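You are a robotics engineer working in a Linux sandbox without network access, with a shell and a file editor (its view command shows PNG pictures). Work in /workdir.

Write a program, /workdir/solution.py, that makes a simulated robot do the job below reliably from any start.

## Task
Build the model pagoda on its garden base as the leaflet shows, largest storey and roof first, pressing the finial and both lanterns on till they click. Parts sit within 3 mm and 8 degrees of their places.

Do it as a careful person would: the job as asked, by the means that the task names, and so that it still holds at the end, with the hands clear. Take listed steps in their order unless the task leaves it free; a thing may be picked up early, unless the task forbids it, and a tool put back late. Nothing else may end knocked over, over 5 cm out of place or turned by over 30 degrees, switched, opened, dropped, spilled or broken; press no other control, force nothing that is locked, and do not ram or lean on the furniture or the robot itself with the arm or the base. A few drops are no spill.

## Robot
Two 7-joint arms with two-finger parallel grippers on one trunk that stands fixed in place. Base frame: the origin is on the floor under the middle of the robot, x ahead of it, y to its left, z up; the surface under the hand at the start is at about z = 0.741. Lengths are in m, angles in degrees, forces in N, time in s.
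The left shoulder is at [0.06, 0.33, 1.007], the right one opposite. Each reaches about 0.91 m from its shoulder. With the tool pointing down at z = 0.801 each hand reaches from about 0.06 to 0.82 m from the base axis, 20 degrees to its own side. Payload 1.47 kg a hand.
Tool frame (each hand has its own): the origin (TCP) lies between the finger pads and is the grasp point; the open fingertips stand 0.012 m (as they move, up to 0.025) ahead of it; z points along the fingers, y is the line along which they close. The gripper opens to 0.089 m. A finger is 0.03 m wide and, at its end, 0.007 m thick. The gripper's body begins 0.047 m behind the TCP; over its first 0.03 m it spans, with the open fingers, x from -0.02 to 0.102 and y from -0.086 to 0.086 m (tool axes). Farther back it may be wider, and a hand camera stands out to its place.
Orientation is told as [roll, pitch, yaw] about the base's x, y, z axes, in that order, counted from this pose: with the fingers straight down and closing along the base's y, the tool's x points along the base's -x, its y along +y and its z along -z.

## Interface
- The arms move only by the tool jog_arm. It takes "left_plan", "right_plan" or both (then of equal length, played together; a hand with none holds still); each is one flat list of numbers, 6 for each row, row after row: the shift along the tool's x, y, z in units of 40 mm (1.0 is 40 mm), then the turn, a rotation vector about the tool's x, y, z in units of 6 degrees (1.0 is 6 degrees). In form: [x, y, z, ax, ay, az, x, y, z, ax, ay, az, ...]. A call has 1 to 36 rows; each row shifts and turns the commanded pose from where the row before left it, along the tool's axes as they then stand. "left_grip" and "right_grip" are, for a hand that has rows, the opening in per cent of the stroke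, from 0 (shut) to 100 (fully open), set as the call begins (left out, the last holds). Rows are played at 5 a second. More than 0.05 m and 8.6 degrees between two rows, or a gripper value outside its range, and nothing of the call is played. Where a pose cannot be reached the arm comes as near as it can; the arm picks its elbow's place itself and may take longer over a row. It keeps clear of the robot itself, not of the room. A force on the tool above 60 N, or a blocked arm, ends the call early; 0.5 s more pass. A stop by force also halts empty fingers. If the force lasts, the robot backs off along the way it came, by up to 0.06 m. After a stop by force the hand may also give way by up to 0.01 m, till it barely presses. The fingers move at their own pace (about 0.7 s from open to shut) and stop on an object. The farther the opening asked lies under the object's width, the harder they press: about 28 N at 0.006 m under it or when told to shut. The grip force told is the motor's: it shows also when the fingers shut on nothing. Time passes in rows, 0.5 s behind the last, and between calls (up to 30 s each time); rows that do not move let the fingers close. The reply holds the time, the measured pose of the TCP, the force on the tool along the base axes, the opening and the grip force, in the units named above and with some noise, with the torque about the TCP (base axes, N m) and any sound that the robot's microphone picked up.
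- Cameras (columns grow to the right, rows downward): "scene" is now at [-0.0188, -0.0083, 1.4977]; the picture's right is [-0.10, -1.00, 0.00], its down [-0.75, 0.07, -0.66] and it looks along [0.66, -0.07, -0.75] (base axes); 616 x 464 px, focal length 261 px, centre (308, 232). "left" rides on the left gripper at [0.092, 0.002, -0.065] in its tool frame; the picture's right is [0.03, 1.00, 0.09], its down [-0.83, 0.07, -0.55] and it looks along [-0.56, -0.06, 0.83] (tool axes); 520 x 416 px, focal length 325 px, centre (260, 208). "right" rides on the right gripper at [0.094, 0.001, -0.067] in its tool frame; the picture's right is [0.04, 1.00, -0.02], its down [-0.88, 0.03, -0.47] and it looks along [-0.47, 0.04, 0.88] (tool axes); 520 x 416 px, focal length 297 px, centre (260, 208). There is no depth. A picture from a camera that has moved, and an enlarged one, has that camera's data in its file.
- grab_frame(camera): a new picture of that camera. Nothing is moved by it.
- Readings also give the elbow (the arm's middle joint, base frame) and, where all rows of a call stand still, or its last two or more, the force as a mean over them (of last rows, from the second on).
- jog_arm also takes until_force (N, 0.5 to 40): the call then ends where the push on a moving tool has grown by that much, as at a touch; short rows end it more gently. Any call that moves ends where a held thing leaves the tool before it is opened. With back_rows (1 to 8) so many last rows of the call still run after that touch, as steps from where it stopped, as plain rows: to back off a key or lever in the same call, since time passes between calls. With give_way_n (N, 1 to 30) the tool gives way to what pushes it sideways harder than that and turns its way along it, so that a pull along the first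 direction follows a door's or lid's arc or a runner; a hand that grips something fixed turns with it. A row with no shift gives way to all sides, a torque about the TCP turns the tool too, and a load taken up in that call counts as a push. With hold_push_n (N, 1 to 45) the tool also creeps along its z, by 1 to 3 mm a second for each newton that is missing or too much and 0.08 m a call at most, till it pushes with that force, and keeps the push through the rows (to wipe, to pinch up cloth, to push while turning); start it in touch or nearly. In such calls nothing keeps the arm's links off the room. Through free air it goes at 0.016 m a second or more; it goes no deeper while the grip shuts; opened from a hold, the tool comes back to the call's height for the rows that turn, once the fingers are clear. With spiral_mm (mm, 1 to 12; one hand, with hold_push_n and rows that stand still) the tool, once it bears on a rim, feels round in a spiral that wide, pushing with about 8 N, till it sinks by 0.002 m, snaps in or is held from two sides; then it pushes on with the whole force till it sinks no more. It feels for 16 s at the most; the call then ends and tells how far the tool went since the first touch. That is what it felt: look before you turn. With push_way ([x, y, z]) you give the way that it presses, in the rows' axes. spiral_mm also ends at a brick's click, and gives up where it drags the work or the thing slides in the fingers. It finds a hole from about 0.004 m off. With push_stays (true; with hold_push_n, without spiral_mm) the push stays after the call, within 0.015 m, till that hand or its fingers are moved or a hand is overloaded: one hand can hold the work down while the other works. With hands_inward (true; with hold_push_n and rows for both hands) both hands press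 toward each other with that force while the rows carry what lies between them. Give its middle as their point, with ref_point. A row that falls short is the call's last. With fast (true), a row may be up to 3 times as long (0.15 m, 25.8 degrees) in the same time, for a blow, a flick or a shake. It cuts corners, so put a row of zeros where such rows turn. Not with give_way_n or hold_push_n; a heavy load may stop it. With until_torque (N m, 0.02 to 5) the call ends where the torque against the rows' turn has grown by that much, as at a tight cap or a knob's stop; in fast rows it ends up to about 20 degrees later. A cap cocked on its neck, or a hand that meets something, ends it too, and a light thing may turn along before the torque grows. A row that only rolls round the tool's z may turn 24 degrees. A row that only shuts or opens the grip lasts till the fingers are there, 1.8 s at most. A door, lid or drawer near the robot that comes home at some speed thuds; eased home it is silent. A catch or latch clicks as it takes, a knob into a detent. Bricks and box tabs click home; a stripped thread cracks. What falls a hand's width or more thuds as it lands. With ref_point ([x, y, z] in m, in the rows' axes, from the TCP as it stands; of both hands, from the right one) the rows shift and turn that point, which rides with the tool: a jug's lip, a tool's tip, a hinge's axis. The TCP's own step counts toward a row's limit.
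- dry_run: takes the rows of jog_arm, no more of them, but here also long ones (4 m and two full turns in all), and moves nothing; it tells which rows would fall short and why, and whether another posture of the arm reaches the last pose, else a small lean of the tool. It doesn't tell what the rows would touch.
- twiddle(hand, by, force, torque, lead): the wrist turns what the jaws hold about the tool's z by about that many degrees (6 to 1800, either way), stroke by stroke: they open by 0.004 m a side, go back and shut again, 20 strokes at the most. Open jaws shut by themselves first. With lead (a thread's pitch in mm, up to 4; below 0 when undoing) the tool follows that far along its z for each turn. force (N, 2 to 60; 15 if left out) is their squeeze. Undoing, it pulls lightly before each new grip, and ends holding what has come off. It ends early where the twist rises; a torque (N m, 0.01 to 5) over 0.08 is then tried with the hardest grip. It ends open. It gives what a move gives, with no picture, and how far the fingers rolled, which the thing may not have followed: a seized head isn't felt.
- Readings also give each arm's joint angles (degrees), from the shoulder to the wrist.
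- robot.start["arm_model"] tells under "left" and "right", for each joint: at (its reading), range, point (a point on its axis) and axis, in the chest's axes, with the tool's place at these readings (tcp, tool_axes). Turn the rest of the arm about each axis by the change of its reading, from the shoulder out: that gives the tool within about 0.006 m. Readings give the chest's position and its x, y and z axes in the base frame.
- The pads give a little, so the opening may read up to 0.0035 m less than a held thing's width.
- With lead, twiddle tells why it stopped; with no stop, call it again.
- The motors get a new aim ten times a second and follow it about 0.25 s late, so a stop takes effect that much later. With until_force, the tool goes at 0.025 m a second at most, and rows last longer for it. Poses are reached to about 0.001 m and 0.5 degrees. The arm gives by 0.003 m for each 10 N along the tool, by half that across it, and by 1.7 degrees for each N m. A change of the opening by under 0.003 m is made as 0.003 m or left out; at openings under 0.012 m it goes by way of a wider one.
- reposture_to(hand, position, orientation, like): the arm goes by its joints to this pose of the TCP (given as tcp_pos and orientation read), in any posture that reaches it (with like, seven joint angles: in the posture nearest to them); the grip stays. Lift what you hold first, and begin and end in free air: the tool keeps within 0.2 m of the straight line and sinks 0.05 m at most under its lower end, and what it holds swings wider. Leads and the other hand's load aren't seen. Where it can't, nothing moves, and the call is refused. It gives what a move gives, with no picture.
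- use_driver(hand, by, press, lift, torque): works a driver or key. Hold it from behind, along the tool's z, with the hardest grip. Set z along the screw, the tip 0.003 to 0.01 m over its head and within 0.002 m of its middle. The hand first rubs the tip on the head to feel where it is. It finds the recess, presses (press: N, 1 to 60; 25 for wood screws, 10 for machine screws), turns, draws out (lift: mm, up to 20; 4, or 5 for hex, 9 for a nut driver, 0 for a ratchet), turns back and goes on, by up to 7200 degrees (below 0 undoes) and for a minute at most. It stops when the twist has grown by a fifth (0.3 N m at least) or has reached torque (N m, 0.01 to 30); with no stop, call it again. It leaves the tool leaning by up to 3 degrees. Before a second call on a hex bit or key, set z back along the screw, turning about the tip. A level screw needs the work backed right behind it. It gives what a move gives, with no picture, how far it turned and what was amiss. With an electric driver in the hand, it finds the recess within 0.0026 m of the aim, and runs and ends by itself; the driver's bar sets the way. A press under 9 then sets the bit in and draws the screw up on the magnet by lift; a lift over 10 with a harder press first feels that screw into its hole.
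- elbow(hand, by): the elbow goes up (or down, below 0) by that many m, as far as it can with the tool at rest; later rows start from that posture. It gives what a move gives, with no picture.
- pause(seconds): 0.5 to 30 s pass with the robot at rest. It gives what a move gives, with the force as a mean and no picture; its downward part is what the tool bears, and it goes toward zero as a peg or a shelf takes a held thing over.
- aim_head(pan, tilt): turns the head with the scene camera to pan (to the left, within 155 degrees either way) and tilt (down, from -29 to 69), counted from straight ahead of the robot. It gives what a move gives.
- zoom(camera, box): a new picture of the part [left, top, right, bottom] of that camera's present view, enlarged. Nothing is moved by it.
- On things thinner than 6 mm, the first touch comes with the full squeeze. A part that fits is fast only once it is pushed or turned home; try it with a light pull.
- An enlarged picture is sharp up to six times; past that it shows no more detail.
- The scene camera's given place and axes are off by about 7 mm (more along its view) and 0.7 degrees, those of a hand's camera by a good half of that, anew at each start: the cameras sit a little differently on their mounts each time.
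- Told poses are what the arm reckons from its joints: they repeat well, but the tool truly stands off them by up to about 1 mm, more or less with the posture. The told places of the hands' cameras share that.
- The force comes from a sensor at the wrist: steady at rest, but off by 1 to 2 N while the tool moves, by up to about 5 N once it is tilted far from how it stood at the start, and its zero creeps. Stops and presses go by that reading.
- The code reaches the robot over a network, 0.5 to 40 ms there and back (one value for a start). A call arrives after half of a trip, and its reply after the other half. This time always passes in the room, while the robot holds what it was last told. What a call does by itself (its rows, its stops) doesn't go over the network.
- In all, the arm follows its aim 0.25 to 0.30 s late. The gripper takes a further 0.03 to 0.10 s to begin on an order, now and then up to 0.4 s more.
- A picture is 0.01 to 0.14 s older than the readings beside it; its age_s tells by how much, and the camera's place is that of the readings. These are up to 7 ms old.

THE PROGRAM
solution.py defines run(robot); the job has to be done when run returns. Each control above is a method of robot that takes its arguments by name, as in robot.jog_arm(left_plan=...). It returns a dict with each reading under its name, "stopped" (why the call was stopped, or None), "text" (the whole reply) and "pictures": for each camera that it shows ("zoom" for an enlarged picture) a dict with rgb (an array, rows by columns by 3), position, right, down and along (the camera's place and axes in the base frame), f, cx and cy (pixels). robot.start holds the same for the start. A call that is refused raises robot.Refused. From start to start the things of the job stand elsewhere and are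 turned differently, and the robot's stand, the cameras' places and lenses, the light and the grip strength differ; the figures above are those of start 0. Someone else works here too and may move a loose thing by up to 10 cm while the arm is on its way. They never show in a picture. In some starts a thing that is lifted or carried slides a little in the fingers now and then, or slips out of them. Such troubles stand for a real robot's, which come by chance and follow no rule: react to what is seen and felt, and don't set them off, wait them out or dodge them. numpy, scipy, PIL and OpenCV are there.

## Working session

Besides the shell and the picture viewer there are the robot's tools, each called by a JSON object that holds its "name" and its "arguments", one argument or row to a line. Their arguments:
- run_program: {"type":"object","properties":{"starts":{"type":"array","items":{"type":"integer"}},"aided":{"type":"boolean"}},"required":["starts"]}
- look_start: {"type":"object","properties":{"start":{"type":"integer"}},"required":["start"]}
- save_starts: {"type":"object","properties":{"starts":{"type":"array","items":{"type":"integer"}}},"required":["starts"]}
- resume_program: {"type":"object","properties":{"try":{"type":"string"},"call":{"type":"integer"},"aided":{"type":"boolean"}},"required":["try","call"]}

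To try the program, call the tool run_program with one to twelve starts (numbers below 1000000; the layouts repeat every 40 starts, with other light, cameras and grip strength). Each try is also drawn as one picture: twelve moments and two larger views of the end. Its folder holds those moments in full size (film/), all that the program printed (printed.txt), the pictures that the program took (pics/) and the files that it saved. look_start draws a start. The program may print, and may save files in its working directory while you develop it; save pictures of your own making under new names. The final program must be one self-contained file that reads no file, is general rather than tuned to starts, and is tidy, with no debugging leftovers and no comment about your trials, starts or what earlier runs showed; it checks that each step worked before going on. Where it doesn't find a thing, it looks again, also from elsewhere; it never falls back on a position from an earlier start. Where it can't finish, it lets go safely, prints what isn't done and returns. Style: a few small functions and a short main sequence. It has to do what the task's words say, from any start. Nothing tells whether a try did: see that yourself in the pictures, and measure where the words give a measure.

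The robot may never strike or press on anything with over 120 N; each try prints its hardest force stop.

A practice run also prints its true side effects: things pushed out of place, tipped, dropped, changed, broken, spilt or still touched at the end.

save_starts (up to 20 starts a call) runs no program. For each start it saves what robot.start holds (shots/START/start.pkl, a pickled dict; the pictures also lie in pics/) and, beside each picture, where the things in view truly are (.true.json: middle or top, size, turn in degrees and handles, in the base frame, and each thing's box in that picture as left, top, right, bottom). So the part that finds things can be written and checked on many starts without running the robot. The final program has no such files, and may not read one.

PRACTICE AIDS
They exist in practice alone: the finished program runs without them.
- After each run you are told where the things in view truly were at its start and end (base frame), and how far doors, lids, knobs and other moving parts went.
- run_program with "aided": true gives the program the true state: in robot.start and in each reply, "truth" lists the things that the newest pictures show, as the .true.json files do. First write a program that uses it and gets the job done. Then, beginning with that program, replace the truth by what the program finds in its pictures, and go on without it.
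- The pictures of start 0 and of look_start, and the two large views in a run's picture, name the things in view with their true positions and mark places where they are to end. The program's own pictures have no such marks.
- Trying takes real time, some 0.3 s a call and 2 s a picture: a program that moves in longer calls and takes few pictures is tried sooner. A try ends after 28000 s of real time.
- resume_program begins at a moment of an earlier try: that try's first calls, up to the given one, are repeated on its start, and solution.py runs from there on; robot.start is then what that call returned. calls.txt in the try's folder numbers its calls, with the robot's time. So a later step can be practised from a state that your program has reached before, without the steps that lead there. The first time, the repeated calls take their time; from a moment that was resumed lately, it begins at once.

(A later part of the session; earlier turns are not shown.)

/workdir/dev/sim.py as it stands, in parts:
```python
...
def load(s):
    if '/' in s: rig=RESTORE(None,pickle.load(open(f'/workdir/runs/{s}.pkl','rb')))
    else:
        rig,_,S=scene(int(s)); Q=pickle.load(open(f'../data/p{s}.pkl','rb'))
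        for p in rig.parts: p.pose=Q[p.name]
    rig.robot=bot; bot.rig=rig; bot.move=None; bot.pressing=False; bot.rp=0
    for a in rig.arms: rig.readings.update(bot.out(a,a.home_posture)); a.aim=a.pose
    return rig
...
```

```bash
cd /workdir; cmp solution.py bak/final_15.py && echo same; for d in runs/050_start*; do echo $d $(wc -c < $d/printed.txt) $(head -c 200 $d/printed.txt); done; ls runs/050_start140 runs/050_start140/film; ls runs/050_start140/pics | tail -12; ls runs/050_start140/pics | wc -l; tail -12 runs/050_start140/calls.txt
```

```text
same
runs/050_start140 0
runs/050_start141 0
runs/050_start142 0
runs/050_start143 0
runs/050_start144 0
runs/050_start145 0
runs/050_start146 0
runs/050_start147 0
runs/050_start148 0
runs/050_start149 0
runs/050_start150 0
runs/050_start151 0
runs/050_start140:
calls.txt
film
film.png
pics
printed.txt
solution.py

runs/050_start140/film:
00_0s.png
01_31s.png
02_88s.png
03_128s.png
04_240s.png
05_336s.png
06_545s.png
07_745s.png
08_921s.png
09_1075s.png
10_1331s.png
11_1470s.png
984_left.json
984_left.png
985_zoom.json
985_zoom.png
991_left.json
991_left.png
992_zoom.json
992_zoom.png
993_right.json
993_right.png
994_zoom.json
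994_zoom.png
792
1100 1460.6 s jog_arm
1101 1461.4 s jog_arm
1102 1464.2 s jog_arm
1103 1465.3 s jog_arm
1104 1468.0 s reposture_to
1105 1469.0 s pause
1106 1469.0 s grab_frame
1107 1469.0 s zoom
1108 1469.7 s zoom
1109 1469.8 s zoom
1110 1469.9 s zoom
1111 1470.0 s zoom
```

View /workdir/runs/050_start145/film.png

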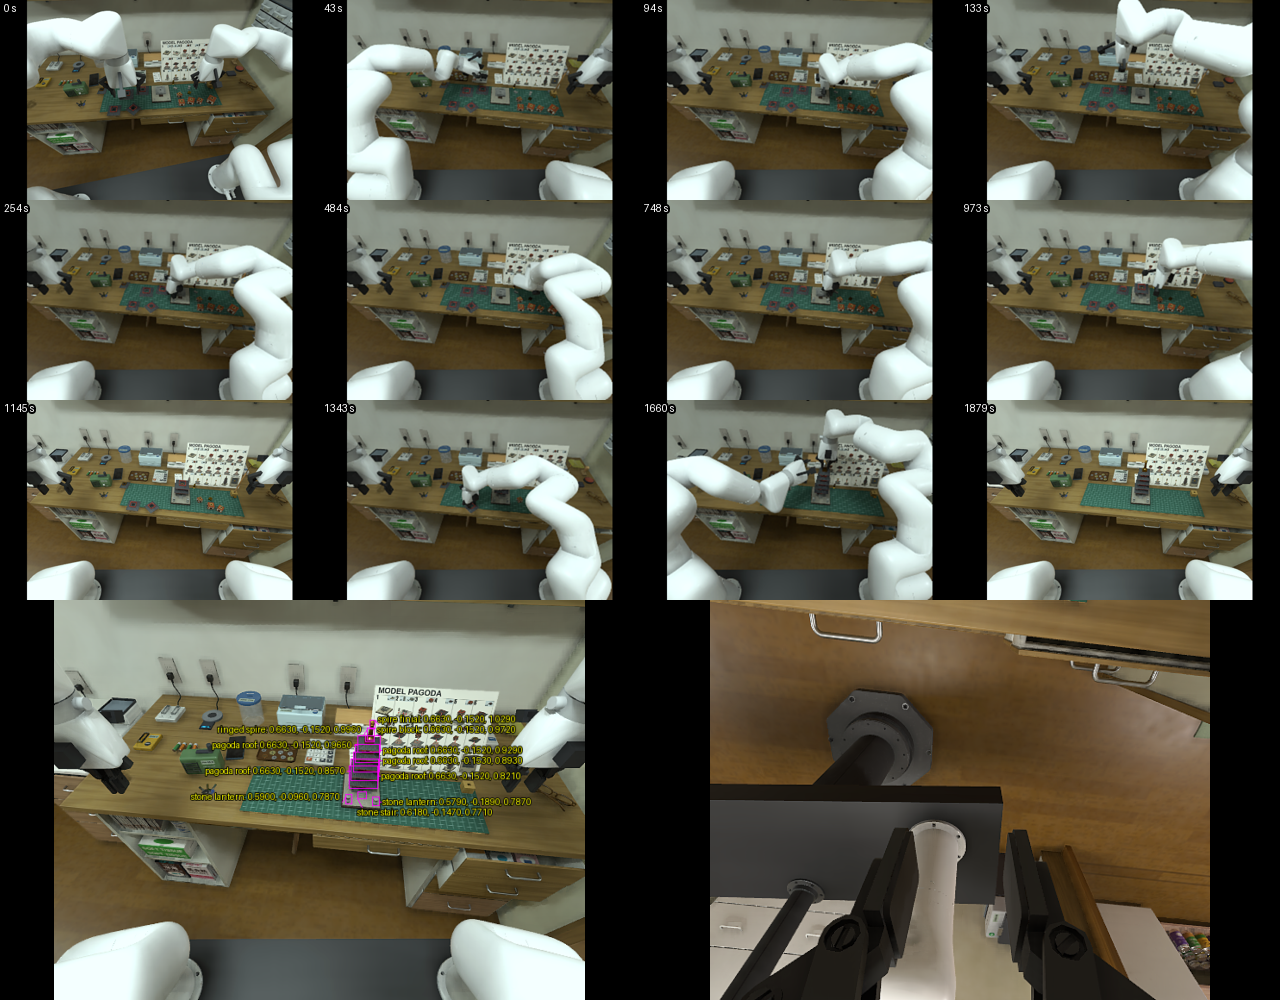

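```bash
cd /workdir && cat > /tmp/m.py <<'E'
import glob,cv2,numpy as np,re,os
ims=[]
for d in sorted(glob.glob('runs/050_start*')):
    P=sorted(glob.glob(d+'/pics/*.png'),key=lambda p:int(os.path.basename(p).split('_')[0]))
    k=max(i for i,p in enumerate(P) if 'scene' in p)
    im=cv2.imread(P[k+1]); h,w=im.shape[:2]
    sc=cv2.imread(P[k])
    import json
    J=json.load(open(P[k][:-4]+'.json')); Z=json.load(open(P[k+1][:-4]+'.json'))
    im=im[:,w//2-130:w//2+130].copy(); cv2.putText(im,d[-3:],(5,20),0,.7,(0,255,255),2); ims.append(im)
    print(d,[os.path.basename(p).split('_')[0] for p in P if 'scene' in p])
cv2.imwrite('pics/end050.png',np.vstack([np.hstack(ims[:6]),np.hstack(ims[6:])]))
# roofs 1-5, block, spire, finial, stair, lanterns: x,y,z,yaw
T={140:"580 -108 811 89;580 -108 848 89;580 -108 884 179;580 -108 921 89;581 -107 957 -91;580 -107 964 1;581 -107 988 0;580 -107 1021 0;534 -107 761 -91;501 -59 777 0;499 -153 777 0",
141:"639 54 812 94;639 54 850 -86;639 55 887 -86;639 55 925 -176;639 55 963 4;639 55 970 4;638 55 995 0;638 55 1029 0;591 52 760 -85;552 98 776 0;560 1 776 0",
142:"635 25 812 93;635 25 850 -177;635 25 889 93;635 25 927 3;634 25 966 3;634 26 973 3;633 26 999 0;634 25 1034 0;585 23 759 -87;547 71 775 0;553 -28 775 0",
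143:"688 39 824 -173;688 39 861 -83;689 39 898 97;689 39 935 -173;689 39 972 97;689 39 979 6;689 39 1004 0;688 39 1037 0;641 34 773 -84;603 77 789 0;614 -17 789 0",
144:"647 57 817 179;647 56 853 -1;647 57 889 -1;647 57 924 180;647 57 960 0;647 57 967 90;648 57 991 0;647 57 1024 0;601 56 768 -91;569 103 783 0;567 11 783 0",
145:"663 -152 821 83;663 -152 857 -7;663 -153 893 -7;663 -152 929 82;663 -152 965 -7;663 -152 972 83;663 -152 996 0;663 -152 1029 0;618 -147 771 -97;590 -96 787 0;579 -189 787 0",
146:"713 -153 814 84;713 -153 852 -6;713 -154 890 -6;713 -154 928 -96;713 -154 965 -6;713 -153 973 174;713 -153 998 0;712 -153 1032 0;664 -149 762 -95;635 -97 778 0;625 -194 778 0",
147:"581 86 810 96;581 86 848 -84;581 87 886 6;581 87 925 6;581 87 963 -174;581 87 970 -84;581 87 996 0;581 87 1030 0;534 81 757 -85;494 127 774 0;503 29 774 0",
148:"635 -13 810 86;635 -14 848 86;636 -14 886 -94;635 -14 924 -4;636 -14 962 -94;636 -14 969 -94;636 -15 995 0;636 -14 1029 0;587 -11 758 -94;555 41 774 0;549 -57 774 0",
149:"630 88 807 91;630 87 845 -88;630 88 882 92;630 87 920 -88;630 87 958 2;631 87 965 -88;631 87 990 0;631 87 1024 0;581 86 756 -88;546 134 772 0;548 37 772 0",
150:"615 7 823 88;615 7 859 178;615 7 895 178;615 7 931 178;615 6 967 178;615 6 974 -2;616 6 998 0;616 6 1030 0;569 8 773 -92;537 56 788 0;534 -37 788 0",
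151:"672 -3 811 97;673 -4 849 7;674 -4 887 97;674 -4 925 -173;674 -3 963 97;674 -3 971 7;674 -3 996 0;674 -3 1030 0;625 -9 759 -83;584 36 775 0;596 -61 775 0"}
for s,t in T.items():
    A=np.array([r.split() for r in t.split(';')],float); L,R=A[9,:2],A[10,:2]
    k=(A[4,2]-A[0,2])/148; y=(L-R)/np.linalg.norm(L-R); x=np.array([y[1],-y[0]]); c=(L+R)/2+x*81.5*k; yaw=np.degrees(np.arctan2(x[1],x[0]))
    print(s,'scale %.3f/%.3f'%(k,np.linalg.norm(L-R)/96),'tower off %.1f'%np.linalg.norm(A[:8,:2]-c,axis=1).max(),'stair %.1f'%np.linalg.norm(A[8,:2]-c+x*47.3*k),'yaw %.1f'%np.abs((A[[0,1,2,3,4,5,8],3]-yaw+45)%90-45).max(),'z',np.round(np.r_[A[0,2]-A[9,2],np.diff(A[:8,2]),A[9,2]-A[8,2]]/k,1))
E
python3 /tmp/m.py
```

```text
runs/050_start140 ['000', '010', '108', '1164']
runs/050_start141 ['000', '010', '112', '413', '1144']
runs/050_start142 ['000', '009', '117', '1170']
runs/050_start143 ['000', '010', '113', '1097']
runs/050_start144 ['000', '009', '107', '930', '1305']
runs/050_start145 ['000', '010', '121', '377', '793', '1337']
runs/050_start146 ['000', '010', '132', '1262']
runs/050_start147 ['000', '010', '125', '1140', '1210', '1266']
runs/050_start148 ['000', '010', '119', '793', '1239']
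runs/050_start149 ['000', '010', '111', '345', '1092', '1232']
runs/050_start150 ['000', '010', '118', '1089']
runs/050_start151 ['000', '010', '111', '1123']
140 scale 0.986/0.979 tower off 0.9 stair 0.4 yaw 2.2 z [34.5 37.5 36.5 37.5 36.5  7.1 24.3 33.5 16.2]
141 scale 1.020/1.014 tower off 2.3 stair 0.4 yaw 0.7 z [35.3 37.2 36.3 37.2 37.2  6.9 24.5 33.3 15.7]
142 scale 1.041/1.033 tower off 1.8 stair 0.8 yaw 0.5 z [35.6 36.5 37.5 36.5 37.5  6.7 25.  33.6 15.4]
143 scale 1.000/0.986 tower off 1.5 stair 1.5 yaw 0.7 z [35. 37. 37. 37. 37.  7. 25. 33. 16.]
144 scale 0.966/0.959 tower off 2.1 stair 0.3 yaw 1.2 z [35.2 37.3 37.3 36.2 37.3  7.2 24.8 34.2 15.5]
145 scale 0.973/0.976 tower off 1.2 stair 0.7 yaw 1.3 z [34.9 37.  37.  37.  37.   7.2 24.7 33.9 16.4]
146 scale 1.020/1.016 tower off 1.3 stair 0.7 yaw 0.9 z [35.3 37.2 37.2 37.2 36.3  7.8 24.5 33.3 15.7]
147 scale 1.034/1.025 tower off 1.9 stair 0.4 yaw 0.8 z [34.8 36.8 36.8 37.7 36.8  6.8 25.2 32.9 16.4]
148 scale 1.027/1.023 tower off 1.9 stair 0.9 yaw 0.5 z [35.1 37.  37.  37.  37.   6.8 25.3 33.1 15.6]
149 scale 1.020/1.011 tower off 0.9 stair 0.9 yaw 0.8 z [34.3 37.2 36.3 37.2 37.2  6.9 24.5 33.3 15.7]
150 scale 0.973/0.969 tower off 1.6 stair 0.5 yaw 0.2 z [36.  37.  37.  37.  37.   7.2 24.7 32.9 15.4]
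151 scale 1.027/1.018 tower off 2.0 stair 0.8 yaw 0.1 z [35.1 37.  37.  37.  37.   7.8 24.3 33.1 15.6]
```

View /workdir/pics/end050.png

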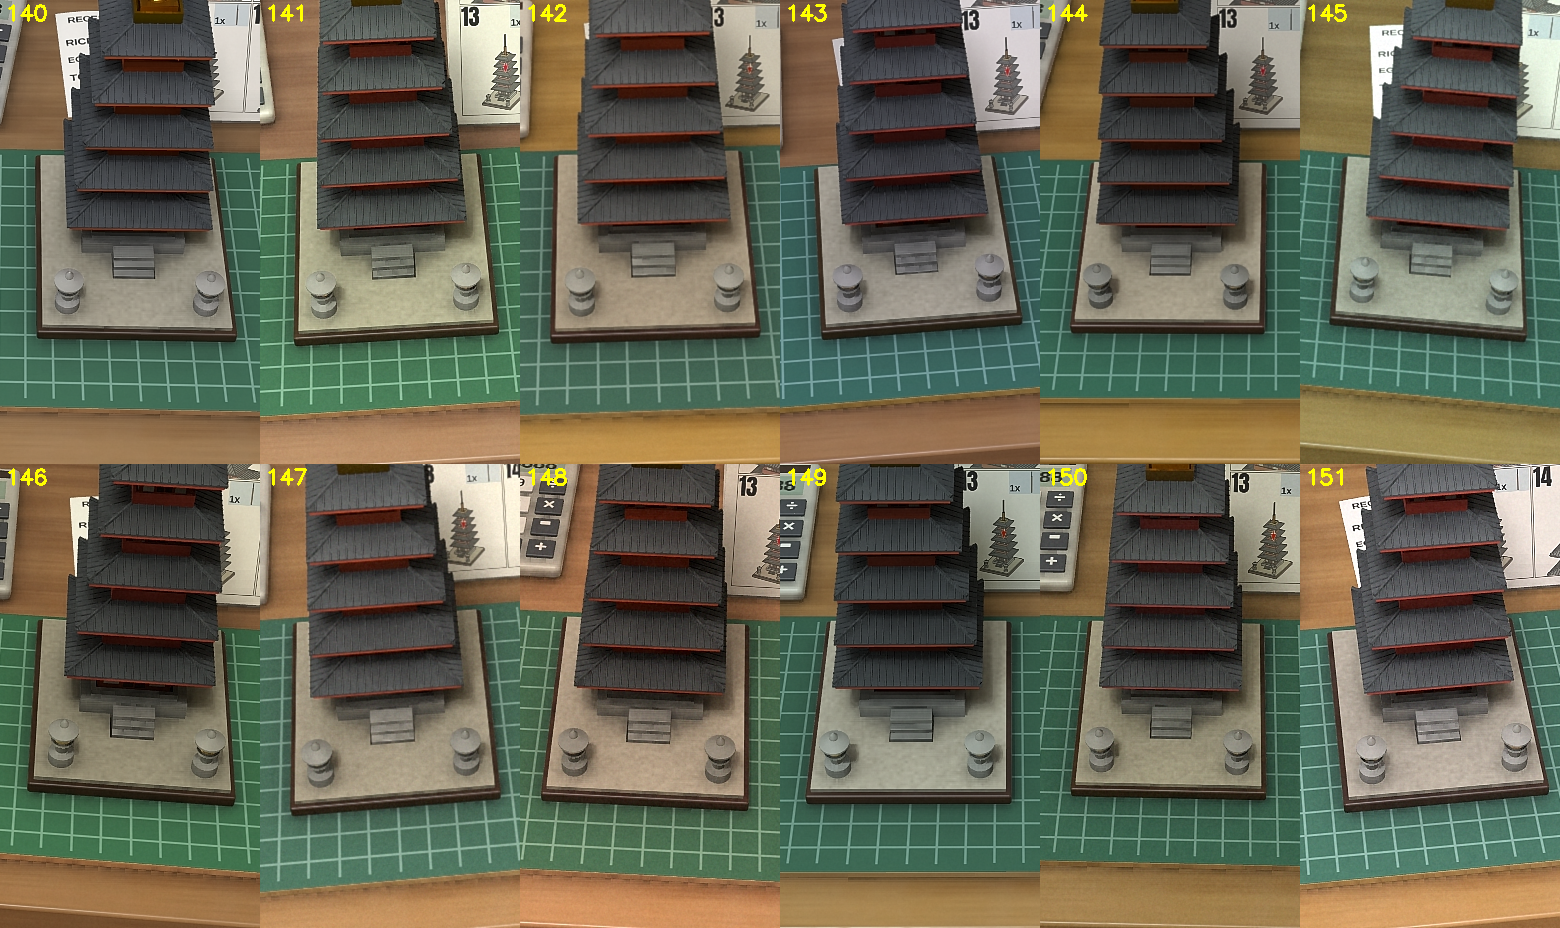

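```bash
cd /workdir && cat > /tmp/m2.py <<'E'
import glob,cv2,numpy as np,os,sys
rows=[]
for s,n in [(141,413),(144,930),(145,377),(145,793),(147,1140),(147,1210),(148,793),(149,345),(149,1092)]:
    P=sorted(glob.glob(f'runs/050_start{s}/pics/*.png'),key=lambda p:int(os.path.basename(p).split('_')[0]))
    W=[p for p in P if 'zoom' not in p and int(os.path.basename(p).split('_')[0])<n]
    print(s,n,' '.join(os.path.basename(p)[:-4].replace('_left','L').replace('_right','R') for p in W[-16:]))
E
python3 /tmp/m2.py; for s in 141 145; do grep -c . runs/050_start$s/calls.txt; done
```

```text
141 413 313R 320R 327R 336L 338R 344L 346R 352R 356R 363L 374L 381L 390R 397R 404R 409R
144 930 832R 834L 845L 851L 858L 874R 876L 880R 882L 887R 889L 898R 903R 910L 918R 925R
145 377 230R 237R 248R 252R 263R 276R 280R 288R 299R 303R 314R 327R 334R 345R 355R 370R
145 793 692R 710L 712R 716L 718R 723L 725R 734R 738R 744R 753L 760L 768R 775R 782R 789R
147 1140 1049R 1053L 1055R 1060L 1062R 1067L 1069R 1076R 1080R 1086R 1097L 1104L 1112R 1119R 1127R 1135R
147 1210 1097L 1104L 1112R 1119R 1127R 1135R 1140_scene 1149R 1153R 1161R 1167L 1174L 1182R 1189R 1196R 1203R
148 793 685R 703L 705R 709L 711R 717L 719R 725L 729L 736L 746L 753L 762R 771R 779L 788L
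149 345 236L 238R 242L 244R 250L 252R 260L 275R 280R 286R 300L 307L 316R 323R 330R 339R
149 1092 1005L 1009R 1011L 1015R 1017L 1023R 1025L 1031R 1036R 1043R 1053L 1060L 1068R 1075R 1083R 1087R
1091
1282
```

```bash
cd /workdir && cat > /tmp/m2.py <<'E'
import glob,cv2,numpy as np,os,sys
rows=[]
for s,ns in [(141,[328,337,339,345,347,353,357,410]),(144,[859,877,883,888,890,899,904,926]),(145,[277,281,289,304,315,335,346,371]),(145,[693,717,724,726,735,739,745,790]),(147,[1054,1061,1068,1070,1077,1081,1087,1136]),(147,[1128,1136,1150,1154,1162,1190,1197,1204]),(148,[686,704,710,718,720,726,730,789]),(149,[237,243,251,261,276,281,287,340]),(149,[1010,1016,1024,1026,1032,1037,1044,1088])]:
    r=[]
    for n in ns:
        p=glob.glob(f'runs/050_start{s}/pics/{n}_*.png')[0]; im=cv2.resize(cv2.imread(p),(200,160),interpolation=cv2.INTER_AREA); cv2.putText(im,f'{s}/{n}',(3,14),0,.5,(0,255,255),1); r.append(im)
    rows.append(np.hstack(r))
cv2.imwrite('pics/mis050.png',np.vstack(rows))
E
python3 /tmp/m2.py
```

```text
(no output)
```

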